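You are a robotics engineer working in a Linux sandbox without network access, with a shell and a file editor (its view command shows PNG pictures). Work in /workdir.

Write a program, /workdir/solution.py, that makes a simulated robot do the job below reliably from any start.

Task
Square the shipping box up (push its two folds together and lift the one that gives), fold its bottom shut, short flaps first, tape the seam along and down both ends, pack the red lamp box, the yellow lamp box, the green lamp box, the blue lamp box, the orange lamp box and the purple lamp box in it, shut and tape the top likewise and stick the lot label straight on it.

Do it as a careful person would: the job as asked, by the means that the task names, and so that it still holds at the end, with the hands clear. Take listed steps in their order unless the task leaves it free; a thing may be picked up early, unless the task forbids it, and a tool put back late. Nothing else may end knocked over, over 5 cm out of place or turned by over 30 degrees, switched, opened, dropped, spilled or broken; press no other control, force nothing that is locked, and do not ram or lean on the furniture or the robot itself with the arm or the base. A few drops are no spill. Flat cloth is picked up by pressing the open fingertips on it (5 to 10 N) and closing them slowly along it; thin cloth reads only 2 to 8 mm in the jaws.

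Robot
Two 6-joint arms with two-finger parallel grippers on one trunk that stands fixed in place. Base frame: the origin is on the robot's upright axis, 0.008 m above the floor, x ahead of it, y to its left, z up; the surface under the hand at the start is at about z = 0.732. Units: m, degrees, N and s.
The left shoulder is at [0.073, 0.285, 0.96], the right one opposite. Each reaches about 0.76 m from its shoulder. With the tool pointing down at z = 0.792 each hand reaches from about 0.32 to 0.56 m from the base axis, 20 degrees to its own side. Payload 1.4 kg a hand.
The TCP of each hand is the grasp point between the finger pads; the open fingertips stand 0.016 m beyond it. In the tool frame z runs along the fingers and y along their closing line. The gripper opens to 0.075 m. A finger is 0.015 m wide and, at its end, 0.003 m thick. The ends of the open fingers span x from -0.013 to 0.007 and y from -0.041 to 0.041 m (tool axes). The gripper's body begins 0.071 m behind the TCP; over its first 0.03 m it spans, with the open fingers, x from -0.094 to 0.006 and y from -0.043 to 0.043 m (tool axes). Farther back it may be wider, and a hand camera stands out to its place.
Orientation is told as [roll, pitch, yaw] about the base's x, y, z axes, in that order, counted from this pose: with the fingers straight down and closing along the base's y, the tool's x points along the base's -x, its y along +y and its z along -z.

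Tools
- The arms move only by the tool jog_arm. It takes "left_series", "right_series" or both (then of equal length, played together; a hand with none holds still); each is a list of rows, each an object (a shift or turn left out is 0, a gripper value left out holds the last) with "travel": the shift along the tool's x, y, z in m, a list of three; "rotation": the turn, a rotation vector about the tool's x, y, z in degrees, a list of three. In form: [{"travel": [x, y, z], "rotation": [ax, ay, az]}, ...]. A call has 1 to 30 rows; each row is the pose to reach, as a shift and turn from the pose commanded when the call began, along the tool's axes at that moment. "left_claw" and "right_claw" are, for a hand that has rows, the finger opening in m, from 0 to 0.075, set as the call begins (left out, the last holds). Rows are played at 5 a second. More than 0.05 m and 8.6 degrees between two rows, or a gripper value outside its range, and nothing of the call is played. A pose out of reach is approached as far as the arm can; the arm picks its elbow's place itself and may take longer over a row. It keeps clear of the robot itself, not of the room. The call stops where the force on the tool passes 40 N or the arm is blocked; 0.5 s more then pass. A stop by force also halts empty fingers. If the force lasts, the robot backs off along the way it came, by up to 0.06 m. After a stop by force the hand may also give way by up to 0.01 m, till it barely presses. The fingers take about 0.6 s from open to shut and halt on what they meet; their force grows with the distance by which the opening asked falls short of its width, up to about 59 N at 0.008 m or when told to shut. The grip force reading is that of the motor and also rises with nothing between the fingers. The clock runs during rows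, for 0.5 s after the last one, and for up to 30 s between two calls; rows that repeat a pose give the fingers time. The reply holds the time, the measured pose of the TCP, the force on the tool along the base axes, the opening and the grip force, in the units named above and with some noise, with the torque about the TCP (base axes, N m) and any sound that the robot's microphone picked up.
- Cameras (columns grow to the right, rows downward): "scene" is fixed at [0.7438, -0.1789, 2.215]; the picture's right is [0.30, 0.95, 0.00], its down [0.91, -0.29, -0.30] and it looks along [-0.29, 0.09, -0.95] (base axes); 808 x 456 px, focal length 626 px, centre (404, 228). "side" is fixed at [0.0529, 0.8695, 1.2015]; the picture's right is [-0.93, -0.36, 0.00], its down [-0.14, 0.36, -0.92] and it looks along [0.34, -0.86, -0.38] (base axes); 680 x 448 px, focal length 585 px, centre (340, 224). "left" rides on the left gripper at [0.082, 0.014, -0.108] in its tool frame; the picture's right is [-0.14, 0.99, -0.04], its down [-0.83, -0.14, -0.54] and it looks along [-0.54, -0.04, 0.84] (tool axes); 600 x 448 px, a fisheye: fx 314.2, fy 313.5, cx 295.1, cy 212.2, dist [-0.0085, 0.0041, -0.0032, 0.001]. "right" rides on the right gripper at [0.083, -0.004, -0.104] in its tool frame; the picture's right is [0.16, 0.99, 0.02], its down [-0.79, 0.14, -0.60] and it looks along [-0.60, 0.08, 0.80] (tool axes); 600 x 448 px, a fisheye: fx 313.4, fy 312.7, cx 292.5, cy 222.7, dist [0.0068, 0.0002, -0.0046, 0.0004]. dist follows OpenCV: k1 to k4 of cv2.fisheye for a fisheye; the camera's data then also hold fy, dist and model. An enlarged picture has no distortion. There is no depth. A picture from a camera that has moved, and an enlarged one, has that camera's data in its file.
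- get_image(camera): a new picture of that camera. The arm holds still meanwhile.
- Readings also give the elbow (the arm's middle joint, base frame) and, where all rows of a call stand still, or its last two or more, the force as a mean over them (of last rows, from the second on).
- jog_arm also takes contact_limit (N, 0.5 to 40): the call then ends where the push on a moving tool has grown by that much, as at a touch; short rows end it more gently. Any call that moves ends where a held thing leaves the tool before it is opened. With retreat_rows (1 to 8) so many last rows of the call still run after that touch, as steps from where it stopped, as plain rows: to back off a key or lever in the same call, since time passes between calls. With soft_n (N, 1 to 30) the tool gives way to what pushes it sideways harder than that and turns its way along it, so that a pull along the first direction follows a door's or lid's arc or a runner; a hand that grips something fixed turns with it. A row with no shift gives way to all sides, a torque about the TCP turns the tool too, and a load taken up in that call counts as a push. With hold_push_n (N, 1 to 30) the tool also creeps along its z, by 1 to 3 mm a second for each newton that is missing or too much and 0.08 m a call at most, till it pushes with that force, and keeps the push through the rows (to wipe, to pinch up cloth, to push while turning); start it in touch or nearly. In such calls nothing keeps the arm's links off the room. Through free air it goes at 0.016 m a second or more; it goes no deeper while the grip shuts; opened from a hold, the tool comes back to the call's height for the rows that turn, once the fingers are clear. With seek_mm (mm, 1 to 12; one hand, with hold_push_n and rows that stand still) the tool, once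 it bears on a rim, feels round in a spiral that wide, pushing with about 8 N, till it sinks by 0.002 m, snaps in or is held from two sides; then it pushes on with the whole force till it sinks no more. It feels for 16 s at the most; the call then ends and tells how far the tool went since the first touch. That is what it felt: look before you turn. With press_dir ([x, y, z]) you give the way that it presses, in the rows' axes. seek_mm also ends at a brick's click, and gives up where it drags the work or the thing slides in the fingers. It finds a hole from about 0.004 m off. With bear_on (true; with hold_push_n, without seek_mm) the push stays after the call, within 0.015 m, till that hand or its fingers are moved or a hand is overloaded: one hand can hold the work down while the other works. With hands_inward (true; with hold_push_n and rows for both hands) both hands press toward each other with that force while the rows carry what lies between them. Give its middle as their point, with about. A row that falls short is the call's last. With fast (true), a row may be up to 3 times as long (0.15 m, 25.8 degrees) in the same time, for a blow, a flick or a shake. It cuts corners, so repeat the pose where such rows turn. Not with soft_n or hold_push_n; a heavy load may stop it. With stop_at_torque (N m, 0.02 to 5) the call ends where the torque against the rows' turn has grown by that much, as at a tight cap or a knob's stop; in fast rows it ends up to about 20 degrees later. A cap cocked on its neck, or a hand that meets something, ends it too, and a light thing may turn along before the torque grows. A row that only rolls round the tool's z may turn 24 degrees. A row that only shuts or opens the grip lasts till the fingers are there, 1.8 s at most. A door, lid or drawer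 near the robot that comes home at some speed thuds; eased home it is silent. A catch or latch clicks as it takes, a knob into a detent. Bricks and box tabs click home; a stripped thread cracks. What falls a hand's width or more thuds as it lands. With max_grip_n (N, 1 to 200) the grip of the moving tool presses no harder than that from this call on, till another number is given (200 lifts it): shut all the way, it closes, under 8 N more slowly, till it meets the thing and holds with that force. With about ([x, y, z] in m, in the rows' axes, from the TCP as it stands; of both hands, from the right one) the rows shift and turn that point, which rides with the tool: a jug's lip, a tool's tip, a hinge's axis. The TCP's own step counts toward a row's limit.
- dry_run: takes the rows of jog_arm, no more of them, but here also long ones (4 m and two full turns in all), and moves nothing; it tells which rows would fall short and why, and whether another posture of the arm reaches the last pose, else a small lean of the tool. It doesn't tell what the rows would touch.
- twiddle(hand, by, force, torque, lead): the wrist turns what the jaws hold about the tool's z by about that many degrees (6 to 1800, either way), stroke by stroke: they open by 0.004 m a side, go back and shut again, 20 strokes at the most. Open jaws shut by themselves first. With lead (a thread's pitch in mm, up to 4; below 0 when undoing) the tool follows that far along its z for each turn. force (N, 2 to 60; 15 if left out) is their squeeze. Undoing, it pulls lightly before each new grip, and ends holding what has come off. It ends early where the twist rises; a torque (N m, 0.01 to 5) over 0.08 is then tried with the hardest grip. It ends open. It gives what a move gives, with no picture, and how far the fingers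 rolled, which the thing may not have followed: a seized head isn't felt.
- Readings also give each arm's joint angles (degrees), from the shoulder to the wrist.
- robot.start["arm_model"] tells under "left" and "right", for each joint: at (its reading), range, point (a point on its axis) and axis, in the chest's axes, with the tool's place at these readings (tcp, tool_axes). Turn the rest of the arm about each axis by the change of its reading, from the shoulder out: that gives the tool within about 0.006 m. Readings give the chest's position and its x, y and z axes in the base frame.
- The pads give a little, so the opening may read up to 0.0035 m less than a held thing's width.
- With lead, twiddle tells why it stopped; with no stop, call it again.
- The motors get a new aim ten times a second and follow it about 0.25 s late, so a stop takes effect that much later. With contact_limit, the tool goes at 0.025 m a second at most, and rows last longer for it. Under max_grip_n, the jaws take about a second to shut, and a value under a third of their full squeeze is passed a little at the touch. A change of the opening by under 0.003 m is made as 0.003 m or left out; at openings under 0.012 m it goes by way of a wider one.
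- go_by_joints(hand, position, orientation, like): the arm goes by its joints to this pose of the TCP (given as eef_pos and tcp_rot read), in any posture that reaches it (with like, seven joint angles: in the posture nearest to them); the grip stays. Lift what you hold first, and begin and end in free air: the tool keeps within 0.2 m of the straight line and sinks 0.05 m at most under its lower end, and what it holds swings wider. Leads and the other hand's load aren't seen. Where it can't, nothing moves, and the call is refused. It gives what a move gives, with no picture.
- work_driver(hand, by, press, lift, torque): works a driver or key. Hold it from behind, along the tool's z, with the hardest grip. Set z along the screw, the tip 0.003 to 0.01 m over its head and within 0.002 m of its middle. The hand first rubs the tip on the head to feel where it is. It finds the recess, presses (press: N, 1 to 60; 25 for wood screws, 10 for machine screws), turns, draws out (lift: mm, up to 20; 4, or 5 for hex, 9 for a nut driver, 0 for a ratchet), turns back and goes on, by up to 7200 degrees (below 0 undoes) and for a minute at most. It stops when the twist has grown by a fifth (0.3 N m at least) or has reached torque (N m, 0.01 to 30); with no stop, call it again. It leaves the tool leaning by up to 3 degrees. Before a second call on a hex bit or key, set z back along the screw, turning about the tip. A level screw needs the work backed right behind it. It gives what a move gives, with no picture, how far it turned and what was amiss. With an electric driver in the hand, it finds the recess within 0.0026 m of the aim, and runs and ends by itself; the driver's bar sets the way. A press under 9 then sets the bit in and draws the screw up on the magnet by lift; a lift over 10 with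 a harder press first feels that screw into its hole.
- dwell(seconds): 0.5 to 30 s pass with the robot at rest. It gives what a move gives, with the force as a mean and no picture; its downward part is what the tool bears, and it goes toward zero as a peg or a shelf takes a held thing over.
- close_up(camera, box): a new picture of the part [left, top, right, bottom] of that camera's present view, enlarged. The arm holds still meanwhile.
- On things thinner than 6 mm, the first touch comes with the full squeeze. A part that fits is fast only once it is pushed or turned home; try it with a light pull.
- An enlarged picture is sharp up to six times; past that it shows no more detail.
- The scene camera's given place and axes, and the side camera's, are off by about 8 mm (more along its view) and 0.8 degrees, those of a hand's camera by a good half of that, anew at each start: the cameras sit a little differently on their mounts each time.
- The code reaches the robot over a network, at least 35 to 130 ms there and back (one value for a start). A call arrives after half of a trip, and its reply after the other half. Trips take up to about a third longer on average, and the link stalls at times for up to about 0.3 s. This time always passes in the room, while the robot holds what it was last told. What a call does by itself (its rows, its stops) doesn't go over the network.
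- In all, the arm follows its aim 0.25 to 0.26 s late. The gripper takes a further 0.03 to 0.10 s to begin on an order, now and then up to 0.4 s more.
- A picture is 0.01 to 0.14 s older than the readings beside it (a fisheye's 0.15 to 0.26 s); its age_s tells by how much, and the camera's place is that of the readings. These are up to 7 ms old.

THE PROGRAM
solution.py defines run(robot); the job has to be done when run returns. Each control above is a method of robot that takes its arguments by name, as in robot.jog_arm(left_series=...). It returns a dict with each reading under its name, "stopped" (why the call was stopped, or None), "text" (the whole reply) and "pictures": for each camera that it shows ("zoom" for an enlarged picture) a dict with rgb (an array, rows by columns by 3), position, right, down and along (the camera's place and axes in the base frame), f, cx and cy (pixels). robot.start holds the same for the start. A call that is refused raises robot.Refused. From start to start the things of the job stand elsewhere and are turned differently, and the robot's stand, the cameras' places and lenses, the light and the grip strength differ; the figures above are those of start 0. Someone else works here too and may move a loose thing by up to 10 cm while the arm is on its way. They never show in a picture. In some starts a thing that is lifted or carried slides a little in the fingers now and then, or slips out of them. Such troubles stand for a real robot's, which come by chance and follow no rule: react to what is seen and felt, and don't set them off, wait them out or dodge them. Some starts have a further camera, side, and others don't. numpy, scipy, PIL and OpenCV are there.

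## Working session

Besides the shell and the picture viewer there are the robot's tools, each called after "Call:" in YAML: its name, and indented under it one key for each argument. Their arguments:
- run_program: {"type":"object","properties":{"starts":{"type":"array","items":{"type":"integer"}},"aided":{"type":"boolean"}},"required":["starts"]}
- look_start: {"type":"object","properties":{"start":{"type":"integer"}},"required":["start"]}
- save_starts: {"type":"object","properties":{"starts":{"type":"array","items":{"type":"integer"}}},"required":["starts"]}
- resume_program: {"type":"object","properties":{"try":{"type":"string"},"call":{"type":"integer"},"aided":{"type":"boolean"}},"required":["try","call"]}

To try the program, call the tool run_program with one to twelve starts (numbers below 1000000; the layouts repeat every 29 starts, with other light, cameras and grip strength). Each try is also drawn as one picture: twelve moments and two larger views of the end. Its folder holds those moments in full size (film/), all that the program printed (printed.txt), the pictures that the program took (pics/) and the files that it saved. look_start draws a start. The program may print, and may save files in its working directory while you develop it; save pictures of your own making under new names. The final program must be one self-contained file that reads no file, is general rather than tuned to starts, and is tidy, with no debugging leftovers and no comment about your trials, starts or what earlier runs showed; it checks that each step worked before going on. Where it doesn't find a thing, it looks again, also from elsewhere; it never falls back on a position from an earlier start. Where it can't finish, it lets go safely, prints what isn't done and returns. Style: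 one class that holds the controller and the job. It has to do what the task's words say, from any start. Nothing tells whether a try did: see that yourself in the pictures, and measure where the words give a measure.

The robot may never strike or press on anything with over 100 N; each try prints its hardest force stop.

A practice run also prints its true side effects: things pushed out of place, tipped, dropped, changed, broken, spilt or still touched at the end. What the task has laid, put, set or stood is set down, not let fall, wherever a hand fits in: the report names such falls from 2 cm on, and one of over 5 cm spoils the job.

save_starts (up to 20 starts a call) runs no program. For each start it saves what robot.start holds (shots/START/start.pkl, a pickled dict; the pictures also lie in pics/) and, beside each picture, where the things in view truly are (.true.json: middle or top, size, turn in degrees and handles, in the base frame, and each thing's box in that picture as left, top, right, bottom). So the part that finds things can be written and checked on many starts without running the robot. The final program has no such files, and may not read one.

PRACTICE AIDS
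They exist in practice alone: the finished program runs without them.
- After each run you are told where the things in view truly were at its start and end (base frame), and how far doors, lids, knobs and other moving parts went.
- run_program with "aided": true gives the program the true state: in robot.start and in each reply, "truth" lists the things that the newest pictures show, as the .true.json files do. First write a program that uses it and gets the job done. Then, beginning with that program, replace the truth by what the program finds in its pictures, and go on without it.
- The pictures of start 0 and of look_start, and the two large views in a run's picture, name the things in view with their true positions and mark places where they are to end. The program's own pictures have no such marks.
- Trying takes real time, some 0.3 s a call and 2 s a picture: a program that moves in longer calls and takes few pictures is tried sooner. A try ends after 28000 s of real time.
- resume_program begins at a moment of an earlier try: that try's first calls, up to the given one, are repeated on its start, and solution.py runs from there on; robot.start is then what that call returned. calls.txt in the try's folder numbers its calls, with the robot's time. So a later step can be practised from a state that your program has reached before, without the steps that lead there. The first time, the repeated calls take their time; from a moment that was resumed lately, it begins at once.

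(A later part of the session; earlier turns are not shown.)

Call:
run_program:
  starts: [126,169,173,174,175,176,177,178,179,180,181,182]
  aided: true

```text
start 126: the program ran to its end; ended at 1004 s after 512 calls; force stops 0; side effects: small carton front top is still touched; small carton back top is still touched; picture: runs/124_start126/film.png
truly, at the start (base frame, m): red lamp box middle [0.346, -0.217, 0.775], turned 84.0 degrees; shipping box inside top [0.373, 0.165, 0.811], turned -112.0 degrees; yellow lamp box middle [0.43, -0.211, 0.775], turned -143.0 degrees; green lamp box middle [0.424, -0.406, 0.775], turned -8.0 degrees; blue lamp box middle [0.454, -0.281, 0.775], turned -24.0 degrees; orange lamp box middle [0.378, -0.344, 0.775], turned 153.0 degrees; purple lamp box middle [0.572, -0.337, 0.775], turned 121.0 degrees; lot label middle [0.335, 0.534, 0.808], turned -76.0 degrees; shipping box back bottom flap middle [0.275, 0.043, 0.743], turned to 0.0 degrees (shut 90.0, open 0.0); shipping box right bottom flap middle [0.265, 0.009, 0.737], turned to -0.0 degrees (shut 90.0, open 0.0); shipping box back wall middle [0.362, 0.008, 0.743], turned to 178.0 degrees (shut 90.0, open 0.0); shipping box right wall middle [0.348, -0.025, 0.737], turned to 2.0 degrees (shut 90.0, open 0.0); shipping box front bottom flap middle [0.332, 0.182, 0.734], turned to 0.0 degrees (shut 90.0, open 0.0); shipping box back top flap middle [0.449, -0.028, 0.743], turned to 0.0 degrees (shut 90.0, open 0.0); shipping box right top flap middle [0.432, -0.059, 0.737], turned to -0.0 degrees (shut 90.0, open 0.0); shipping box left bottom flap middle [0.349, 0.213, 0.741], turned to 0.0 degrees (shut 90.0, open 0.0)
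truly, at the end (base frame, m): shipping box middle [0.527, 0.087, 0.79], turned -69.0 degrees; red lamp box middle [0.476, 0.133, 0.782], turned 19.0 degrees; shipping box inside top [0.456, 0.059, 0.74], turned -69.0 degrees; yellow lamp box middle [0.527, 0.01, 0.782], turned 110.0 degrees; green lamp box middle [0.502, 0.068, 0.778], turned 112.0 degrees; blue lamp box middle [0.417, 0.114, 0.782], turned -160.0 degrees; orange lamp box middle [0.466, -0.013, 0.782], turned -70.0 degrees; purple lamp box middle [0.44, 0.051, 0.778], turned 21.0 degrees; lot label middle [0.335, 0.534, 0.808], turned -76.0 degrees; shipping box front top flap middle [0.492, 0.073, 0.845], turned to 90.3 degrees (shut 90.0, open 0.0); shipping box back top flap middle [0.421, 0.042, 0.847], turned to 88.6 degrees (shut 90.0, open 0.0); shipping box right top flap middle [0.482, -0.012, 0.842], turned to 90.0 degrees (shut 90.0, open 0.0); shipping box left top flap middle [0.43, 0.126, 0.842], turned to 90.0 degrees (shut 90.0, open 0.0); shipping box back wall middle [0.385, 0.028, 0.79], turned to 91.2 degrees (shut 90.0, open 0.0); blue tape gun middle [0.547, 0.441, 0.762], turned -65.0 degrees; shipping box right wall middle [0.497, -0.047, 0.79], turned to 88.8 degrees (shut 90.0, open 0.0)
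truly, parts that move: shipping box back bottom flap turns from 90 (shut) to 0 (open) degrees: 0 at the start, -10.5 to 90.3 on the way, 90.1 at the end; shipping box right bottom flap turns from 90 (shut) to 0 (open) degrees: -0 at the start, -0 to 104.9 on the way, 89.8 at the end; shipping box back wall turns from 90 (shut) to 0 (open) degrees: 178 at the start, 45 to 178 on the way, 91.2 at the end; shipping box right wall turns from 90 (shut) to 0 (open) degrees: 2 at the start, 2 to 135 on the way, 88.8 at the end; shipping box front bottom flap turns from 90 (shut) to 0 (open) degrees: 0 at the start, -5.4 to 90.3 on the way, 90 at the end; shipping box back top flap turns from 90 (shut) to 0 (open) degrees: 0 at the start, -5.3 to 90.3 on the way, 88.6 at the end; shipping box right top flap turns from 90 (shut) to 0 (open) degrees: -0 at the start, -0 to 95.5 on the way, 90 at the end; shipping box left bottom flap turns from 90 (shut) to 0 (open) degrees: 0 at the start, 0 to 107.4 on the way, 89.7 at the end

start 169: the program ran to its end; ended at 1027 s after 513 calls; force stops 0; side effects: none; picture: runs/124_start169/film.png
truly, at the start (base frame, m): shipping box middle [0.407, 0.104, 0.749], turned -56.0 degrees; red lamp box middle [0.529, -0.314, 0.791], turned 161.0 degrees; shipping box inside top [0.366, 0.076, 0.826], turned -56.0 degrees; yellow lamp box middle [0.328, -0.181, 0.791], turned -52.0 degrees; green lamp box middle [0.443, -0.212, 0.791], turned -85.0 degrees; blue lamp box middle [0.44, -0.333, 0.791], turned -79.0 degrees; orange lamp box middle [0.356, -0.468, 0.791], turned 104.0 degrees; purple lamp box middle [0.333, -0.292, 0.791], turned -156.0 degrees; lot label middle [0.44, 0.53, 0.822], turned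 -79.0 degrees; shipping box left bottom flap middle [0.313, 0.083, 0.756], turned to 0.0 degrees (shut 90.0, open 0.0); shipping box front bottom flap middle [0.329, 0.051, 0.749], turned to 0.0 degrees (shut 90.0, open 0.0); shipping box left wall middle [0.388, 0.133, 0.756], turned to 2.0 degrees (shut 90.0, open 0.0); shipping box back bottom flap middle [0.413, -0.073, 0.758], turned to 0.0 degrees (shut 90.0, open 0.0); shipping box right bottom flap middle [0.436, -0.1, 0.752], turned to -0.0 degrees (shut 90.0, open 0.0); shipping box back wall middle [0.491, -0.021, 0.758], turned to 178.0 degrees (shut 90.0, open 0.0); shipping box left top flap middle [0.462, 0.183, 0.756], turned to 0.0 degrees (shut 90.0, open 0.0)
truly, at the end (base frame, m): shipping box middle [0.502, 0.127, 0.805], turned -61.0 degrees; red lamp box middle [0.443, 0.169, 0.798], turned -63.0 degrees; shipping box inside top [0.435, 0.089, 0.755], turned -61.0 degrees; green lamp box middle [0.476, 0.112, 0.794], turned -62.0 degrees; blue lamp box middle [0.386, 0.139, 0.798], turned 118.0 degrees; orange lamp box middle [0.452, 0.023, 0.798], turned -62.0 degrees; lot label middle [0.467, 0.106, 0.862], turned -150.0 degrees; shipping box left top flap middle [0.4, 0.153, 0.857], turned to 89.8 degrees (shut 90.0, open 0.0); shipping box left wall middle [0.381, 0.186, 0.805], turned to 89.0 degrees (shut 90.0, open 0.0); blue tape gun middle [0.433, 0.372, 0.776], turned 1.0 degrees; shipping box back top flap middle [0.402, 0.068, 0.86], turned to 89.9 degrees (shut 90.0, open 0.0); shipping box right top flap middle [0.471, 0.024, 0.857], turned to 89.8 degrees (shut 90.0, open 0.0); shipping box back wall middle [0.369, 0.049, 0.805], turned to 91.0 degrees (shut 90.0, open 0.0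); shipping box right wall middle [0.49, -0.009, 0.805], turned to 89.0 degrees (shut 90.0, open 0.0); label feeder middle [0.477, 0.538, 0.785], turned -79.0 degrees; shipping box front top flap middle [0.469, 0.108, 0.86], turned to 90.1 degrees (shut 90.0, open 0.0)
truly, parts that move: shipping box left bottom flap turns from 90 (shut) to 0 (open) degrees: 0 at the start, 0 to 109.2 on the way, 89.7 at the end; shipping box front bottom flap turns from 90 (shut) to 0 (open) degrees: 0 at the start, -4.7 to 90.3 on the way, 90 at the end; shipping box left wall turns from 90 (shut) to 0 (open) degrees: 2 at the start, 2 to 135 on the way, 89 at the end; shipping box back bottom flap turns from 90 (shut) to 0 (open) degrees: 0 at the start, -7.1 to 90.3 on the way, 90 at the end; shipping box right bottom flap turns from 90 (shut) to 0 (open) degrees: -0 at the start, -0 to 107.9 on the way, 89.9 at the end; shipping box back wall turns from 90 (shut) to 0 (open) degrees: 178 at the start, 45 to 178 on the way, 91 at the end; shipping box left top flap turns from 90 (shut) to 0 (open) degrees: 0 at the start, 0 to 99.2 on the way, 89.8 at the end; shipping box front top flap turns from 90 (shut) to 0 (open) degrees: 0 at the start, -1.9 to 90.3 on the way, 90.1 at the end

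start 173: the program ran to its end; ended at 832 s after 413 calls; force stops 3, the hardest at 45 N; side effects: small carton front top is still touched; sc label feed is still touched; small carton back top is still touched; picture: runs/124_start173/film.png
truly, at the start (base frame, m): red lamp box middle [0.352, -0.347, 0.774], turned -15.0 degrees; shipping box inside top [0.429, 0.048, 0.809], turned -80.0 degrees; yellow lamp box middle [0.314, -0.181, 0.774], turned -121.0 degrees; green lamp box middle [0.488, -0.255, 0.774], turned -57.0 degrees; blue lamp box middle [0.396, -0.416, 0.774], turned -96.0 degrees; orange lamp box middle [0.487, -0.495, 0.774], turned 102.0 degrees; purple lamp box middle [0.335, -0.487, 0.774], turned 58.0 degrees; lot label middle [0.405, 0.457, 0.805], turned -112.0 degrees; shipping box front bottom flap middle [0.385, 0.041, 0.732], turned to 0.0 degrees (shut 90.0, open 0.0); shipping box left bottom flap middle [0.383, 0.076, 0.738], turned to 0.0 degrees (shut 90.0, open 0.0); shipping box back bottom flap middle [0.411, -0.107, 0.741], turned to 0.0 degrees (shut 90.0, open 0.0); shipping box right bottom flap middle [0.421, -0.141, 0.735], turned to -0.0 degrees (shut 90.0, open 0.0); shipping box left wall middle [0.472, 0.091, 0.738], turned to 2.0 degrees (shut 90.0, open 0.0); shipping box back wall middle [0.504, -0.091, 0.741], turned to 178.0 degrees (shut 90.0, open 0.0); blue tape gun middle [0.404, 0.244, 0.759], turned 6.0 degrees; shipping box left top flap middle [0.56, 0.107, 0.738], turned to 0.0 degrees (shut 90.0, open 0.0)
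truly, at the end (base frame, m): shipping box middle [0.521, 0.094, 0.788], turned -62.0 degrees; red lamp box middle [0.461, 0.138, 0.781], turned -152.0 degrees; shipping box inside top [0.453, 0.058, 0.738], turned -62.0 degrees; yellow lamp box middle [0.529, 0.017, 0.781], turned 28.0 degrees; green lamp box middle [0.495, 0.078, 0.777], turned -62.0 degrees; blue lamp box middle [0.407, 0.109, 0.781], turned 116.0 degrees; orange lamp box middle [0.472, -0.011, 0.781], turned -62.0 degrees; purple lamp box middle [0.438, 0.047, 0.777], turned 118.0 degrees; lot label middle [0.405, 0.457, 0.805], turned -112.0 degrees; shipping box front top flap middle [0.487, 0.076, 0.843], turned to 90.3 degrees (shut 90.0, open 0.0); shipping box back top flap middle [0.421, 0.036, 0.846], turned to 86.4 degrees (shut 90.0, open 0.0); shipping box right top flap middle [0.488, -0.009, 0.839], turned to 90.0 degrees (shut 90.0, open 0.0); blue tape gun middle [0.321, 0.456, 0.759], turned 87.0 degrees; shipping box left top flap middle [0.419, 0.121, 0.839], turned to 90.0 degrees (shut 90.0, open 0.0); shipping box right wall middle [0.507, -0.042, 0.788], turned to 88.6 degrees (shut 90.0, open 0.0); shipping box back wall middle [0.387, 0.018, 0.788], turned to 91.4 degrees (shut 90.0, open 0.0)
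truly, parts that move: shipping box front bottom flap turns from 90 (shut) to 0 (open) degrees: 0 at the start, -6.1 to 90.3 on the way, 90 at the end; shipping box left bottom flap turns from 90 (shut) to 0 (open) degrees: 0 at the start, 0 to 112.2 on the way, 89.7 at the end; shipping box back bottom flap turns from 90 (shut) to 0 (open) degrees: 0 at the start, -5.2 to 90.3 on the way, 90.1 at the end; shipping box right bottom flap turns from 90 (shut) to 0 (open) degrees: -0 at the start, -0 to 106.1 on the way, 89.8 at the end; shipping box left wall turns from 90 (shut) to 0 (open) degrees: 2 at the start, 2 to 135 on the way, 88.6 at the end; shipping box back wall turns from 90 (shut) to 0 (open) degrees: 178 at the start, 45 to 178 on the way, 91.4 at the end; shipping box left top flap turns from 90 (shut) to 0 (open) degrees: 0 at the start, 0 to 100.8 on the way, 90 at the end; shipping box front top flap turns from 90 (shut) to 0 (open) degrees: 0 at the start, -1.3 to 90.3 on the way, 90.3 at the end

start 174: the program ran to its end; ended at 1130 s after 539 calls; force stops 0; side effects: none; picture: runs/124_start174/film.png
truly, at the start (base frame, m): shipping box middle [0.376, 0.024, 0.733], turned -95.0 degrees; red lamp box middle [0.451, -0.425, 0.774], turned 109.0 degrees; shipping box inside top [0.327, 0.028, 0.81], turned -95.0 degrees; yellow lamp box middle [0.371, -0.567, 0.774], turned -118.0 degrees; green lamp box middle [0.291, -0.366, 0.774], turned -100.0 degrees; blue lamp box middle [0.374, -0.293, 0.774], turned -75.0 degrees; orange lamp box middle [0.566, -0.272, 0.774], turned 73.0 degrees; purple lamp box middle [0.455, -0.336, 0.774], turned -155.0 degrees; lot label middle [0.386, 0.468, 0.806], turned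 -91.0 degrees; shipping box front bottom flap middle [0.283, 0.032, 0.733], turned to 0.0 degrees (shut 90.0, open 0.0); shipping box left bottom flap middle [0.289, 0.066, 0.74], turned to 0.0 degrees (shut 90.0, open 0.0); shipping box back bottom flap middle [0.271, -0.118, 0.742], turned to 0.0 degrees (shut 90.0, open 0.0); shipping box left wall middle [0.379, 0.059, 0.74], turned to 2.0 degrees (shut 90.0, open 0.0); shipping box back wall middle [0.364, -0.125, 0.742], turned to 178.0 degrees (shut 90.0, open 0.0); shipping box left top flap middle [0.469, 0.052, 0.74], turned to 0.0 degrees (shut 90.0, open 0.0); shipping box front top flap middle [0.47, 0.017, 0.733], turned to 0.0 degrees (shut 90.0, open 0.0)
truly, at the end (base frame, m): shipping box middle [0.525, -0.034, 0.789], turned -68.0 degrees; red lamp box middle [0.47, 0.013, 0.781], turned 110.0 degrees; shipping box inside top [0.454, -0.063, 0.739], turned -68.0 degrees; yellow lamp box middle [0.522, -0.108, 0.781], turned 21.0 degrees; green lamp box middle [0.495, -0.045, 0.777], turned -67.0 degrees; blue lamp box middle [0.412, -0.008, 0.781], turned 112.0 degrees; orange lamp box middle [0.461, -0.133, 0.781], turned -69.0 degrees; purple lamp box middle [0.433, -0.07, 0.778], turned -68.0 degrees; lot label middle [0.49, -0.048, 0.846], turned -157.0 degrees; label feeder middle [0.424, 0.467, 0.769], turned -91.0 degrees
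truly, parts that move: shipping box front bottom flap turns from 90 (shut) to 0 (open) degrees: 0 at the start, -12.9 to 90.3 on the way, 90 at the end; shipping box left bottom flap turns from 90 (shut) to 0 (open) degrees: 0 at the start, 0 to 107 on the way, 89.7 at the end; shipping box back bottom flap turns from 90 (shut) to 0 (open) degrees: 0 at the start, -7.8 to 90.3 on the way, 90 at the end; shipping box left wall turns from 90 (shut) to 0 (open) degrees: 2 at the start, 2 to 135 on the way, 88.9 at the end; shipping box back wall turns from 90 (shut) to 0 (open) degrees: 178 at the start, 45 to 178 on the way, 91.1 at the end; shipping box left top flap turns from 90 (shut) to 0 (open) degrees: 0 at the start, 0 to 95.9 on the way, 89.9 at the end; shipping box front top flap turns from 90 (shut) to 0 (open) degrees: 0 at the start, -0.6 to 90.3 on the way, 90.2 at the end; shipping box back top flap turns from 90 (shut) to 0 (open) degrees: 0 at the start, -9 to 90.3 on the way, 90.2 at the end

start 175: the program ran to its end; ended at 1119 s after 529 calls; force stops 0; side effects: none; picture: runs/124_start175/film.png
truly, at the start (base frame, m): shipping box middle [0.448, 0.016, 0.74], turned -78.0 degrees; red lamp box middle [0.44, -0.463, 0.78], turned -162.0 degrees; shipping box inside top [0.399, 0.007, 0.816], turned -78.0 degrees; yellow lamp box middle [0.415, -0.3, 0.78], turned 118.0 degrees; green lamp box middle [0.693, -0.321, 0.78], turned -69.0 degrees; blue lamp box middle [0.608, -0.332, 0.78], turned 47.0 degrees; orange lamp box middle [0.518, -0.373, 0.78], turned -122.0 degrees; purple lamp box middle [0.526, -0.454, 0.78], turned 157.0 degrees; lot label middle [0.416, 0.466, 0.813], turned -91.0 degrees;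 shipping box left bottom flap middle [0.353, 0.033, 0.746], turned to 0.0 degrees (shut 90.0, open 0.0); shipping box front bottom flap middle [0.356, -0.002, 0.74], turned to 0.0 degrees (shut 90.0, open 0.0); shipping box left wall middle [0.441, 0.051, 0.746], turned to 2.0 degrees (shut 90.0, open 0.0); shipping box back bottom flap middle [0.386, -0.149, 0.749], turned to 0.0 degrees (shut 90.0, open 0.0); shipping box right bottom flap middle [0.397, -0.183, 0.742], turned to -0.0 degrees (shut 90.0, open 0.0); shipping box back wall middle [0.478, -0.13, 0.749], turned to 178.0 degrees (shut 90.0, open 0.0); shipping box left top flap middle [0.529, 0.069, 0.746], turned to 0.0 degrees (shut 90.0, open 0.0)
truly, at the end (base frame, m): shipping box middle [0.523, 0.014, 0.795], turned -68.0 degrees; red lamp box middle [0.467, 0.065, 0.787], turned 112.0 degrees; shipping box inside top [0.452, -0.014, 0.746], turned -68.0 degrees; yellow lamp box middle [0.519, -0.064, 0.787], turned -68.0 degrees; green lamp box middle [0.495, 0.001, 0.783], turned 112.0 degrees; blue lamp box middle [0.409, 0.039, 0.787], turned 112.0 degrees; orange lamp box middle [0.46, -0.087, 0.787], turned 112.0 degrees; purple lamp box middle [0.435, -0.022, 0.783], turned 22.0 degrees; lot label middle [0.486, -0.005, 0.853], turned -158.0 degrees; label feeder middle [0.454, 0.465, 0.775], turned -91.0 degrees
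truly, parts that move: shipping box left bottom flap turns from 90 (shut) to 0 (open) degrees: 0 at the start, 0 to 108.5 on the way, 89.7 at the end; shipping box front bottom flap turns from 90 (shut) to 0 (open) degrees: 0 at the start, -7.3 to 90.3 on the way, 90 at the end; shipping box left wall turns from 90 (shut) to 0 (open) degrees: 2 at the start, 2 to 135 on the way, 87.5 at the end; shipping box back bottom flap turns from 90 (shut) to 0 (open) degrees: 0 at the start, -5.1 to 90.3 on the way, 90 at the end; shipping box right bottom flap turns from 90 (shut) to 0 (open) degrees: -0 at the start, -0.1 to 108.1 on the way, 89.8 at the end; shipping box back wall turns from 90 (shut) to 0 (open) degrees: 178 at the start, 45 to 178 on the way, 92.5 at the end; shipping box left top flap turns from 90 (shut) to 0 (open) degrees: 0 at the start, 0 to 99.1 on the way, 89.9 at the end; shipping box front top flap turns from 90 (shut) to 0 (open) degrees: 0 at the start, -0.4 to 90.3 on the way, 90.2 at the end

start 176: the program ran to its end; ended at 1047 s after 528 calls; force stops 0; side effects: none; picture: runs/124_start176/film.png
truly, at the start (base frame, m): shipping box middle [0.429, 0.145, 0.745], turned -77.0 degrees; red lamp box middle [0.451, -0.41, 0.785], turned 179.0 degrees; shipping box inside top [0.38, 0.134, 0.822], turned -77.0 degrees; yellow lamp box middle [0.359, -0.21, 0.785], turned 90.0 degrees; green lamp box middle [0.455, -0.294, 0.785], turned -42.0 degrees; blue lamp box middle [0.486, -0.196, 0.785], turned 94.0 degrees; orange lamp box middle [0.569, -0.193, 0.785], turned -45.0 degrees; purple lamp box middle [0.582, -0.324, 0.785], turned -174.0 degrees; lot label middle [0.554, 0.525, 0.818], turned -90.0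 degrees; shipping box front bottom flap middle [0.337, 0.125, 0.745], turned to 0.0 degrees (shut 90.0, open 0.0); shipping box left bottom flap middle [0.333, 0.16, 0.752], turned to 0.0 degrees (shut 90.0, open 0.0); shipping box back bottom flap middle [0.371, -0.022, 0.754], turned to 0.0 degrees (shut 90.0, open 0.0); shipping box left wall middle [0.421, 0.18, 0.752], turned to 2.0 degrees (shut 90.0, open 0.0); shipping box back wall middle [0.462, -0.001, 0.754], turned to 178.0 degrees (shut 90.0, open 0.0); shipping box left top flap middle [0.509, 0.2, 0.752], turned to 0.0 degrees (shut 90.0, open 0.0); shipping box front top flap middle [0.52, 0.166, 0.745], turned to 0.0 degrees (shut 90.0, open 0.0)
truly, at the end (base frame, m): shipping box middle [0.523, 0.082, 0.801], turned -69.0 degrees; red lamp box middle [0.471, 0.125, 0.793], turned 111.0 degrees; shipping box inside top [0.451, 0.055, 0.751], turned -69.0 degrees; yellow lamp box middle [0.521, 0.003, 0.793], turned -158.0 degrees; green lamp box middle [0.498, 0.067, 0.789], turned 23.0 degrees; blue lamp box middle [0.413, 0.111, 0.793], turned 21.0 degrees; orange lamp box middle [0.466, -0.018, 0.793], turned -69.0 degrees; purple lamp box middle [0.441, 0.046, 0.789], turned -158.0 degrees; lot label middle [0.489, 0.064, 0.858], turned -159.0 degrees; shipping box right top flap middle [0.477, -0.018, 0.853], turned to 89.8 degrees (shut 90.0, open 0.0); shipping box back top flap middle [0.417, 0.035, 0.856], turned to 90.0 degrees (shut 90.0, open 0.0); shipping box back wall middle [0.381, 0.021, 0.801], turned to 92.6 degrees (shut 90.0, open 0.0); shipping box right wall middle [0.491, -0.053, 0.801], turned to 87.4 degrees (shut 90.0, open 0.0); shipping box left top flap middle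 [0.427, 0.121, 0.853], turned to 89.8 degrees (shut 90.0, open 0.0); shipping box left wall middle [0.412, 0.156, 0.801], turned to 87.4 degrees (shut 90.0, open 0.0); shipping box front top flap middle [0.487, 0.068, 0.856], turned to 90.2 degrees (shut 90.0, open 0.0)
truly, parts that move: shipping box front bottom flap turns from 90 (shut) to 0 (open) degrees: 0 at the start, -5.4 to 90.3 on the way, 90 at the end; shipping box left bottom flap turns from 90 (shut) to 0 (open) degrees: 0 at the start, 0 to 108.6 on the way, 89.7 at the end; shipping box back bottom flap turns from 90 (shut) to 0 (open) degrees: 0 at the start, -5.5 to 90.3 on the way, 90 at the end; shipping box left wall turns from 90 (shut) to 0 (open) degrees: 2 at the start, 2 to 135 on the way, 87.4 at the end; shipping box back wall turns from 90 (shut) to 0 (open) degrees: 178 at the start, 45 to 178 on the way, 92.6 at the end; shipping box left top flap turns from 90 (shut) to 0 (open) degrees: 0 at the start, 0 to 97.6 on the way, 89.8 at the end; shipping box front top flap turns from 90 (shut) to 0 (open) degrees: 0 at the start, -1.2 to 90.3 on the way, 90.2 at the end; shipping box back top flap turns from 90 (shut) to 0 (open) degrees: 0 at the start, -4.6 to 90.3 on the way, 90 at the end

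start 177: the program ran to its end; ended at 898 s after 457 calls; force stops 0; side effects: none; picture: runs/124_start177/film.png
truly, at the start (base frame, m): shipping box middle [0.472, 0.069, 0.735], turned -88.0 degrees; red lamp box middle [0.316, -0.224, 0.777], turned 42.0 degrees; shipping box inside top [0.423, 0.068, 0.811], turned -88.0 degrees; yellow lamp box middle [0.383, -0.257, 0.777], turned -160.0 degrees; green lamp box middle [0.384, -0.418, 0.777], turned -133.0 degrees; blue lamp box middle [0.371, -0.509, 0.777], turned 38.0 degrees; orange lamp box middle [0.493, -0.281, 0.777], turned 177.0 degrees; purple lamp box middle [0.378, -0.332, 0.777], turned -2.0 degrees; lot label middle [0.499, 0.501, 0.808], turned -67.0 degrees; shipping box back bottom flap middle [0.383, -0.083, 0.744], turned to 0.0 degrees (shut 90.0, open 0.0); shipping box front bottom flap middle [0.379, 0.066, 0.735], turned to 0.0 degrees (shut 90.0, open 0.0); shipping box left bottom flap middle [0.382, 0.102, 0.741], turned to 0.0 degrees (shut 90.0, open 0.0); shipping box back wall middle [0.477, -0.081, 0.744], turned to 178.0 degrees (shut 90.0, open 0.0); shipping box left wall middle [0.471, 0.104, 0.741], turned to 2.0 degrees (shut 90.0, open 0.0); shipping box back top flap middle [0.57, -0.078, 0.744], turned to 0.0 degrees (shut 90.0, open 0.0); shipping box front top flap middle [0.566, 0.072, 0.735], turned to 0.0 degrees (shut 90.0, open 0.0)
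truly, at the end (base frame, m): shipping box middle [0.518, 0.24, 0.79], turned -89.0 degrees; red lamp box middle [0.485, 0.306, 0.784], turned 0.0 degrees; shipping box inside top [0.441, 0.239, 0.741], turned -89.0 degrees; yellow lamp box middle [0.487, 0.171, 0.784], turned -179.0 degrees; green lamp box middle [0.486, 0.24, 0.78], turned -89.0 degrees; blue lamp box middle [0.422, 0.305, 0.784], turned -89.0 degrees; orange lamp box middle [0.421, 0.172, 0.784], turned 1.0 degrees; purple lamp box middle [0.418, 0.238, 0.78], turned 1.0 degrees; lot label middle [0.499, 0.501, 0.808], turned -67.0 degrees; shipping box right top flap middle [0.441, 0.148, 0.872], turned to 38.6 degrees (shut 90.0, open 0.0); shipping box back top flap middle [0.365, 0.232, 0.884], turned to 1.3 degrees (shut 90.0, open 0.0); shipping box front top flap middle [0.518, 0.24, 0.884], turned to -0.4 degrees (shut 90.0, open 0.0); shipping box right wall middle [0.442, 0.124, 0.79], turned to 87.5 degrees (shut 90.0, open 0.0); shipping box back wall middle [0.364, 0.232, 0.79], turned to 92.5 degrees (shut 90.0, open 0.0); shipping box left top flap middle [0.439, 0.348, 0.88], turned to 0.5 degrees (shut 90.0, open 0.0); shipping box back bottom flap middle [0.402, 0.233, 0.735], turned to 90.1 degrees (shut 90.0, open 0.0)
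truly, parts that move: shipping box back bottom flap turns from 90 (shut) to 0 (open) degrees: 0 at the start, -4.4 to 90.3 on the way, 90.1 at the end; shipping box front bottom flap turns from 90 (shut) to 0 (open) degrees: 0 at the start, -2.4 to 90.3 on the way, 90.1 at the end; shipping box left bottom flap turns from 90 (shut) to 0 (open) degrees: 0 at the start, 0 to 107.5 on the way, 89.8 at the end; shipping box back wall turns from 90 (shut) to 0 (open) degrees: 178 at the start, 45 to 178 on the way, 92.5 at the end; shipping box left wall turns from 90 (shut) to 0 (open) degrees: 2 at the start, 2 to 135 on the way, 87.4 at the end; shipping box back top flap turns from 90 (shut) to 0 (open) degrees: 0 at the start, 0 to 4.3 on the way, 1.3 at the end; shipping box front top flap turns from 90 (shut) to 0 (open) degrees: 0 at the start, -1.4 to 2.3 on the way, -0.4 at the end; shipping box left top flap turns from 90 (shut) to 0 (open) degrees: 0 at the start, 0 to 0.6 on the way, 0.5 at the end

start 178: the program ran to its end; ended at 1197 s after 559 calls; force stops 0; side effects: none; picture: runs/124_start178/film.png
truly, at the start (base frame, m): shipping box middle [0.511, 0.119, 0.747], turned -106.0 degrees; red lamp box middle [0.634, -0.303, 0.788], turned 45.0 degrees; shipping box inside top [0.464, 0.133, 0.824], turned -106.0 degrees; yellow lamp box middle [0.554, -0.217, 0.788], turned 139.0 degrees; green lamp box middle [0.428, -0.367, 0.788], turned 16.0 degrees; blue lamp box middle [0.517, -0.28, 0.788], turned -49.0 degrees; orange lamp box middle [0.439, -0.18, 0.788], turned 75.0 degrees; purple lamp box middle [0.609, -0.391, 0.788], turned -122.0 degrees; lot label middle [0.504, 0.481, 0.821], turned -62.0 degrees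; shipping box back bottom flap middle [0.38, 0.001, 0.757], turned to 0.0 degrees (shut 90.0, open 0.0); shipping box right bottom flap middle [0.374, -0.034, 0.75], turned to -0.0 degrees (shut 90.0, open 0.0); shipping box front bottom flap middle [0.421, 0.145, 0.747], turned to 0.0 degrees (shut 90.0, open 0.0); shipping box back wall middle [0.47, -0.025, 0.757], turned to 178.0 degrees (shut 90.0, open 0.0); shipping box left bottom flap middle [0.434, 0.178, 0.754], turned to 0.0 degrees (shut 90.0, open 0.0); shipping box right wall middle [0.46, -0.059, 0.75], turned to 2.0 degrees (shut 90.0, open 0.0); shipping box left wall middle [0.521, 0.153, 0.754], turned to 2.0 degrees (shut 90.0, open 0.0)
truly, at the end (base frame, m): shipping box middle [0.511, 0.098, 0.803], turned -66.0 degrees; red lamp box middle [0.459, 0.147, 0.795], turned 23.0 degrees; shipping box inside top [0.441, 0.068, 0.754], turned -66.0 degrees; yellow lamp box middle [0.511, 0.021, 0.795], turned 23.0 degrees; green lamp box middle [0.486, 0.087, 0.791], turned 23.0 degrees; blue lamp box middle [0.402, 0.12, 0.795], turned -158.0 degrees; orange lamp box middle [0.453, -0.002, 0.795], turned -157.0 degrees; purple lamp box middle [0.426, 0.056, 0.791], turned -157.0 degrees; lot label middle [0.477, 0.08, 0.861], turned -157.0 degrees; shipping box left top flap middle [0.414, 0.133, 0.855], turned to 89.8 degrees (shut 90.0, open 0.0); shipping box left wall middle [0.397, 0.168, 0.803], turned to 87.9 degrees (shut 90.0, open 0.0)
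truly, parts that move: shipping box back bottom flap turns from 90 (shut) to 0 (open) degrees: 0 at the start, -6.1 to 90.3 on the way, 90 at the end; shipping box right bottom flap turns from 90 (shut) to 0 (open) degrees: -0 at the start, -0 to 108.3 on the way, 89.7 at the end; shipping box front bottom flap turns from 90 (shut) to 0 (open) degrees: 0 at the start, -4 to 90.3 on the way, 90 at the end; shipping box back wall turns from 90 (shut) to 0 (open) degrees: 178 at the start, 45 to 178 on the way, 92.1 at the end; shipping box left bottom flap turns from 90 (shut) to 0 (open) degrees: 0 at the start, 0 to 113.8 on the way, 89.7 at the end; shipping box right wall turns from 90 (shut) to 0 (open) degrees: 2 at the start, 2 to 135 on the way, 87.9 at the end; shipping box left wall turns from 90 (shut) to 0 (open) degrees: 2 at the start, 2 to 135 on the way, 87.9 at the end; shipping box left top flap turns from 90 (shut) to 0 (open) degrees: 0 at the start, 0 to 98.8 on the way, 89.8 at the end

start 179: the program ran to its end; ended at 468 s after 245 calls; force stops 0; side effects: small carton back bottom is still touched; sc gun is still touched; small carton front bottom is still touched; picture: runs/124_start179/film.png
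truly, at the start (base frame, m): shipping box middle [0.518, -0.016, 0.752], turned -78.0 degrees; red lamp box middle [0.575, -0.354, 0.792], turned 81.0 degrees; shipping box inside top [0.47, -0.026, 0.828], turned -78.0 degrees; yellow lamp box middle [0.492, -0.336, 0.792], turned -145.0 degrees; green lamp box middle [0.386, -0.485, 0.792], turned -48.0 degrees; blue lamp box middle [0.397, -0.329, 0.792], turned -104.0 degrees; orange lamp box middle [0.488, -0.498, 0.792], turned -113.0 degrees; purple lamp box middle [0.401, -0.566, 0.792], turned -125.0 degrees; lot label middle [0.497, 0.397, 0.825], turned -123.0 degrees; shipping box left bottom flap middle [0.423, 0.0, 0.758], turned to 0.0 degrees (shut 90.0, open 0.0); shipping box front bottom flap middle [0.426, -0.035, 0.752], turned to 0.0 degrees (shut 90.0, open 0.0); shipping box left wall middle [0.511, 0.019, 0.758], turned to 2.0 degrees (shut 90.0, open 0.0); shipping box back bottom flap middle [0.457, -0.182, 0.761], turned to 0.0 degrees (shut 90.0, open 0.0); shipping box right bottom flap middle [0.468, -0.215, 0.754], turned to -0.0 degrees (shut 90.0, open 0.0); shipping box back wall middle [0.549, -0.162, 0.761], turned to 178.0 degrees (shut 90.0, open 0.0); shipping box left top flap middle [0.599, 0.037, 0.758], turned to 0.0 degrees (shut 90.0, open 0.0)
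truly, at the end (base frame, m): shipping box middle [0.41, 0.025, 0.881], turned -64.0 degrees; red lamp box middle [0.575, -0.354, 0.792], turned 81.0 degrees; shipping box inside top [0.48, 0.059, 0.929], turned -64.0 degrees; yellow lamp box middle [0.492, -0.336, 0.792], turned -145.0 degrees; green lamp box middle [0.386, -0.485, 0.792], turned -48.0 degrees; blue lamp box middle [0.397, -0.329, 0.792], turned -104.0 degrees; orange lamp box middle [0.488, -0.498, 0.792], turned -113.0 degrees; purple lamp box middle [0.401, -0.566, 0.792], turned -125.0 degrees; lot label middle [0.497, 0.397, 0.825], turned -123.0 degrees; shipping box right bottom flap middle [0.515, -0.009, 0.931], turned to 90.0 degrees (shut 90.0, open 0.0); shipping box back bottom flap middle [0.518, 0.07, 0.934], turned to 90.3 degrees (shut 90.0, open 0.0); shipping box front bottom flap middle [0.446, 0.042, 0.937], turned to 89.0 degrees (shut 90.0, open 0.0); blue tape gun middle [0.533, -0.082, 1.088], turned -66.0 degrees; shipping box left bottom flap middle [0.448, 0.122, 0.931], turned to 90.0 degrees (shut 90.0, open 0.0); shipping box right wall middle [0.53, -0.045, 0.879], turned to 87.4 degrees (shut 90.0, open 0.0); shipping box back wall middle [0.551, 0.087, 0.877], turned to 92.6 degrees (shut 90.0, open 0.0)
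truly, parts that move: shipping box left bottom flap turns from 90 (shut) to 0 (open) degrees: 0 at the start, 0 to 112.1 on the way, 90 at the end; shipping box front bottom flap turns from 90 (shut) to 0 (open) degrees: 0 at the start, -2.6 to 90.3 on the way, 89 at the end; shipping box left wall turns from 90 (shut) to 0 (open) degrees: 2 at the start, 2 to 135 on the way, 88 at the end; shipping box back bottom flap turns from 90 (shut) to 0 (open) degrees: 0 at the start, -6 to 90.3 on the way, 90.3 at the end; shipping box right bottom flap turns from 90 (shut) to 0 (open) degrees: -0 at the start, -0 to 107 on the way, 90 at the end; shipping box back wall turns from 90 (shut) to 0 (open) degrees: 178 at the start, 45 to 178 on the way, 92.6 at the end; shipping box left top flap turns from 90 (shut) to 0 (open) degrees: 0 at the start, 0 to 0.1 on the way, 0.1 at the end; shipping box front top flap turns from 90 (shut) to 0 (open) degrees: 0 at the start, 0 to 0 on the way, 0 at the end

start 180: the program ran to its end; ended at 1204 s after 572 calls; force stops 0; side effects: none; picture: runs/124_start180/film.png
truly, at the start (base frame, m): shipping box middle [0.498, -0.001, 0.736], turned -81.0 degrees; red lamp box middle [0.498, -0.524, 0.777], turned 70.0 degrees; shipping box inside top [0.45, -0.009, 0.813], turned -81.0 degrees; yellow lamp box middle [0.495, -0.355, 0.777], turned -109.0 degrees; green lamp box middle [0.524, -0.287, 0.777], turned -173.0 degrees; blue lamp box middle [0.408, -0.385, 0.777], turned 87.0 degrees; orange lamp box middle [0.627, -0.336, 0.777], turned 89.0 degrees; purple lamp box middle [0.648, -0.413, 0.777], turned -55.0 degrees; lot label middle [0.488, 0.412, 0.809], turned -63.0 degrees; shipping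 box left bottom flap middle [0.404, 0.019, 0.743], turned to 0.0 degrees (shut 90.0, open 0.0); shipping box front bottom flap middle [0.406, -0.016, 0.736], turned to 0.0 degrees (shut 90.0, open 0.0); shipping box left wall middle [0.493, 0.034, 0.743], turned to 2.0 degrees (shut 90.0, open 0.0); shipping box back bottom flap middle [0.43, -0.164, 0.745], turned to 0.0 degrees (shut 90.0, open 0.0); shipping box back wall middle [0.523, -0.149, 0.745], turned to 178.0 degrees (shut 90.0, open 0.0); shipping box left top flap middle [0.581, 0.049, 0.743], turned to 0.0 degrees (shut 90.0, open 0.0); shipping box front top flap middle [0.591, 0.015, 0.736], turned to 0.0 degrees (shut 90.0, open 0.0)
truly, at the end (base frame, m): shipping box middle [0.538, -0.002, 0.792], turned -70.0 degrees; red lamp box middle [0.482, 0.049, 0.784], turned -72.0 degrees; shipping box inside top [0.466, -0.028, 0.742], turned -70.0 degrees; yellow lamp box middle [0.533, -0.074, 0.784], turned 109.0 degrees; green lamp box middle [0.508, -0.013, 0.781], turned -160.0 degrees; blue lamp box middle [0.426, 0.027, 0.784], turned -72.0 degrees; orange lamp box middle [0.472, -0.096, 0.784], turned 108.0 degrees; purple lamp box middle [0.445, -0.031, 0.781], turned -160.0 degrees; lot label middle [0.498, -0.014, 0.849], turned -160.0 degrees; label feeder middle [0.522, 0.429, 0.772], turned -63.0 degrees
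truly, parts that move: shipping box left bottom flap turns from 90 (shut) to 0 (open) degrees: 0 at the start, 0 to 111.3 on the way, 89.7 at the end; shipping box front bottom flap turns from 90 (shut) to 0 (open) degrees: 0 at the start, -5.3 to 90.3 on the way, 90 at the end; shipping box left wall turns from 90 (shut) to 0 (open) degrees: 2 at the start, 2 to 135 on the way, 89 at the end; shipping box back bottom flap turns from 90 (shut) to 0 (open) degrees: 0 at the start, -4.8 to 90.3 on the way, 90 at the end; shipping box back wall turns from 90 (shut) to 0 (open) degrees: 178 at the start, 45 to 178 on the way, 91 at the end; shipping box left top flap turns from 90 (shut) to 0 (open) degrees: 0 at the start, 0 to 97.8 on the way, 89.9 at the end; shipping box front top flap turns from 90 (shut) to 0 (open) degrees: 0 at the start, -0.3 to 90.3 on the way, 90.2 at the end; shipping box back top flap turns from 90 (shut) to 0 (open) degrees: 0 at the start, -8.8 to 90.3 on the way, 90.2 at the end

start 181: the program ran to its end; ended at 1130 s after 537 calls; force stops 0; side effects: none; picture: runs/124_start181/film.png
truly, at the start (base frame, m): red lamp box middle [0.494, -0.196, 0.789], turned -7.0 degrees; shipping box inside top [0.446, 0.123, 0.825], turned -89.0 degrees; yellow lamp box middle [0.41, -0.208, 0.789], turned -167.0 degrees; green lamp box middle [0.49, -0.315, 0.789], turned 150.0 degrees; blue lamp box middle [0.579, -0.222, 0.789], turned -10.0 degrees; orange lamp box middle [0.455, -0.453, 0.789], turned 172.0 degrees; purple lamp box middle [0.586, -0.322, 0.789], turned -108.0 degrees; lot label middle [0.403, 0.465, 0.821], turned -85.0 degrees; shipping box front bottom flap middle [0.402, 0.123, 0.748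], turned to 0.0 degrees (shut 90.0, open 0.0); shipping box back bottom flap middle [0.403, -0.027, 0.757], turned to 0.0 degrees (shut 90.0, open 0.0); shipping box left bottom flap middle [0.405, 0.158, 0.755], turned to 0.0 degrees (shut 90.0, open 0.0); shipping box right bottom flap middle [0.408, -0.062, 0.751], turned to -0.0 degrees (shut 90.0, open 0.0); shipping box left wall middle [0.495, 0.159, 0.755], turned to 2.0 degrees (shut 90.0, open 0.0); shipping box back wall middle [0.497, -0.026, 0.757], turned to 178.0 degrees (shut 90.0, open 0.0); blue tape gun middle [0.467, 0.311, 0.775], turned 23.0 degrees; shipping box left top flap middle [0.585, 0.16, 0.755], turned to 0.0 degrees (shut 90.0, open 0.0)
truly, at the end (base frame, m): shipping box middle [0.489, 0.092, 0.804], turned -55.0 degrees; red lamp box middle [0.426, 0.125, 0.797], turned -56.0 degrees; shipping box inside top [0.427, 0.048, 0.754], turned -55.0 degrees; yellow lamp box middle [0.505, 0.019, 0.797], turned 34.0 degrees; green lamp box middle [0.462, 0.07, 0.793], turned -145.0 degrees; blue lamp box middle [0.373, 0.089, 0.797], turned 124.0 degrees; orange lamp box middle [0.453, -0.017, 0.797], turned 34.0 degrees; purple lamp box middle [0.411, 0.04, 0.793], turned 125.0 degrees; lot label middle [0.46, 0.069, 0.861], turned -145.0 degrees; shipping box left top flap middle [0.385, 0.108, 0.856], turned to 89.9 degrees (shut 90.0, open 0.0); shipping box left wall middle [0.363, 0.138, 0.804], turned to 88.9 degrees (shut 90.0, open 0.0); label feeder middle [0.44, 0.468, 0.784], turned -85.0 degrees
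truly, parts that move: shipping box front bottom flap turns from 90 (shut) to 0 (open) degrees: 0 at the start, -4.3 to 90.3 on the way, 90 at the end; shipping box back bottom flap turns from 90 (shut) to 0 (open) degrees: 0 at the start, -5 to 90.3 on the way, 90 at the end; shipping box left bottom flap turns from 90 (shut) to 0 (open) degrees: 0 at the start, 0 to 113.8 on the way, 89.7 at the end; shipping box right bottom flap turns from 90 (shut) to 0 (open) degrees: -0 at the start, -0 to 105.9 on the way, 89.7 at the end; shipping box left wall turns from 90 (shut) to 0 (open) degrees: 2 at the start, 2 to 135 on the way, 88.9 at the end; shipping box back wall turns from 90 (shut) to 0 (open) degrees: 178 at the start, 45 to 178 on the way, 91.1 at the end; shipping box left top flap turns from 90 (shut) to 0 (open) degrees: 0 at the start, 0 to 97.2 on the way, 89.9 at the end; shipping box front top flap turns from 90 (shut) to 0 (open) degrees: 0 at the start, -0.6 to 90.3 on the way, 90.2 at the end

start 182: the program ran to its end; ended at 1054 s after 512 calls; force stops 0; side effects: none; picture: runs/124_start182/film.png
truly, at the start (base frame, m): shipping box middle [0.373, 0.03, 0.749], turned -80.0 degrees; red lamp box middle [0.353, -0.513, 0.789], turned -118.0 degrees; shipping box inside top [0.325, 0.021, 0.826], turned -80.0 degrees; yellow lamp box middle [0.393, -0.33, 0.789], turned 113.0 degrees; green lamp box middle [0.431, -0.46, 0.789], turned 86.0 degrees; blue lamp box middle [0.522, -0.24, 0.789], turned 10.0 degrees; orange lamp box middle [0.321, -0.31, 0.789], turned -175.0 degrees; purple lamp box middle [0.564, -0.349, 0.789], turned 174.0 degrees; lot label middle [0.443, 0.488, 0.822], turned -97.0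 degrees; shipping box left bottom flap middle [0.279, 0.049, 0.755], turned to 0.0 degrees (shut 90.0, open 0.0); shipping box front bottom flap middle [0.281, 0.014, 0.749], turned to 0.0 degrees (shut 90.0, open 0.0); shipping box left wall middle [0.368, 0.064, 0.755], turned to 2.0 degrees (shut 90.0, open 0.0); shipping box back bottom flap middle [0.306, -0.134, 0.758], turned to 0.0 degrees (shut 90.0, open 0.0); shipping box back wall middle [0.399, -0.118, 0.758], turned to 178.0 degrees (shut 90.0, open 0.0); shipping box right bottom flap middle [0.316, -0.168, 0.752], turned to -0.0 degrees (shut 90.0, open 0.0); shipping box left top flap middle [0.456, 0.08, 0.755], turned to 0.0 degrees (shut 90.0, open 0.0)
truly, at the end (base frame, m): shipping box middle [0.518, 0.083, 0.805], turned -68.0 degrees; red lamp box middle [0.463, 0.129, 0.796], turned -160.0 degrees; shipping box inside top [0.447, 0.054, 0.755], turned -68.0 degrees; green lamp box middle [0.489, 0.068, 0.792], turned 112.0 degrees; blue lamp box middle [0.405, 0.104, 0.796], turned 20.0 degrees; orange lamp box middle [0.456, -0.014, 0.796], turned 20.0 degrees; purple lamp box middle [0.428, 0.05, 0.792], turned 111.0 degrees; lot label middle [0.483, 0.067, 0.862], turned -158.0 degrees; shipping box right top flap middle [0.475, -0.015, 0.856], turned to 89.9 degrees (shut 90.0, open 0.0); shipping box back top flap middle [0.412, 0.038, 0.86], turned to 90.2 degrees (shut 90.0, open 0.0); shipping box back wall middle [0.377, 0.024, 0.805], turned to 90.9 degrees (shut 90.0, open 0.0); shipping box right wall middle [0.489, -0.051, 0.805], turned to 89.1 degrees (shut 90.0, open 0.0); shipping box left top flap middle [0.42, 0.122, 0.856], turned to 89.9 degrees (shut 90.0, open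 0.0); shipping box left wall middle [0.406, 0.157, 0.805], turned to 89.1 degrees (shut 90.0, open 0.0); label feeder middle [0.481, 0.484, 0.785], turned -97.0 degrees; blue tape gun middle [0.46, 0.316, 0.776], turned -5.0 degrees
truly, parts that move: shipping box left bottom flap turns from 90 (shut) to 0 (open) degrees: 0 at the start, 0 to 105 on the way, 89.7 at the end; shipping box front bottom flap turns from 90 (shut) to 0 (open) degrees: 0 at the start, -5.8 to 90.3 on the way, 90 at the end; shipping box left wall turns from 90 (shut) to 0 (open) degrees: 2 at the start, 2 to 135 on the way, 89.1 at the end; shipping box back bottom flap turns from 90 (shut) to 0 (open) degrees: 0 at the start, -6.5 to 90.3 on the way, 90 at the end; shipping box back wall turns from 90 (shut) to 0 (open) degrees: 178 at the start, 45 to 178 on the way, 90.9 at the end; shipping box right bottom flap turns from 90 (shut) to 0 (open) degrees: -0 at the start, -0 to 106.3 on the way, 89.8 at the end; shipping box left top flap turns from 90 (shut) to 0 (open) degrees: 0 at the start, 0 to 96.1 on the way, 89.9 at the end; shipping box front top flap turns from 90 (shut) to 0 (open) degrees: 0 at the start, -1.1 to 90.3 on the way, 90.2 at the end
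```

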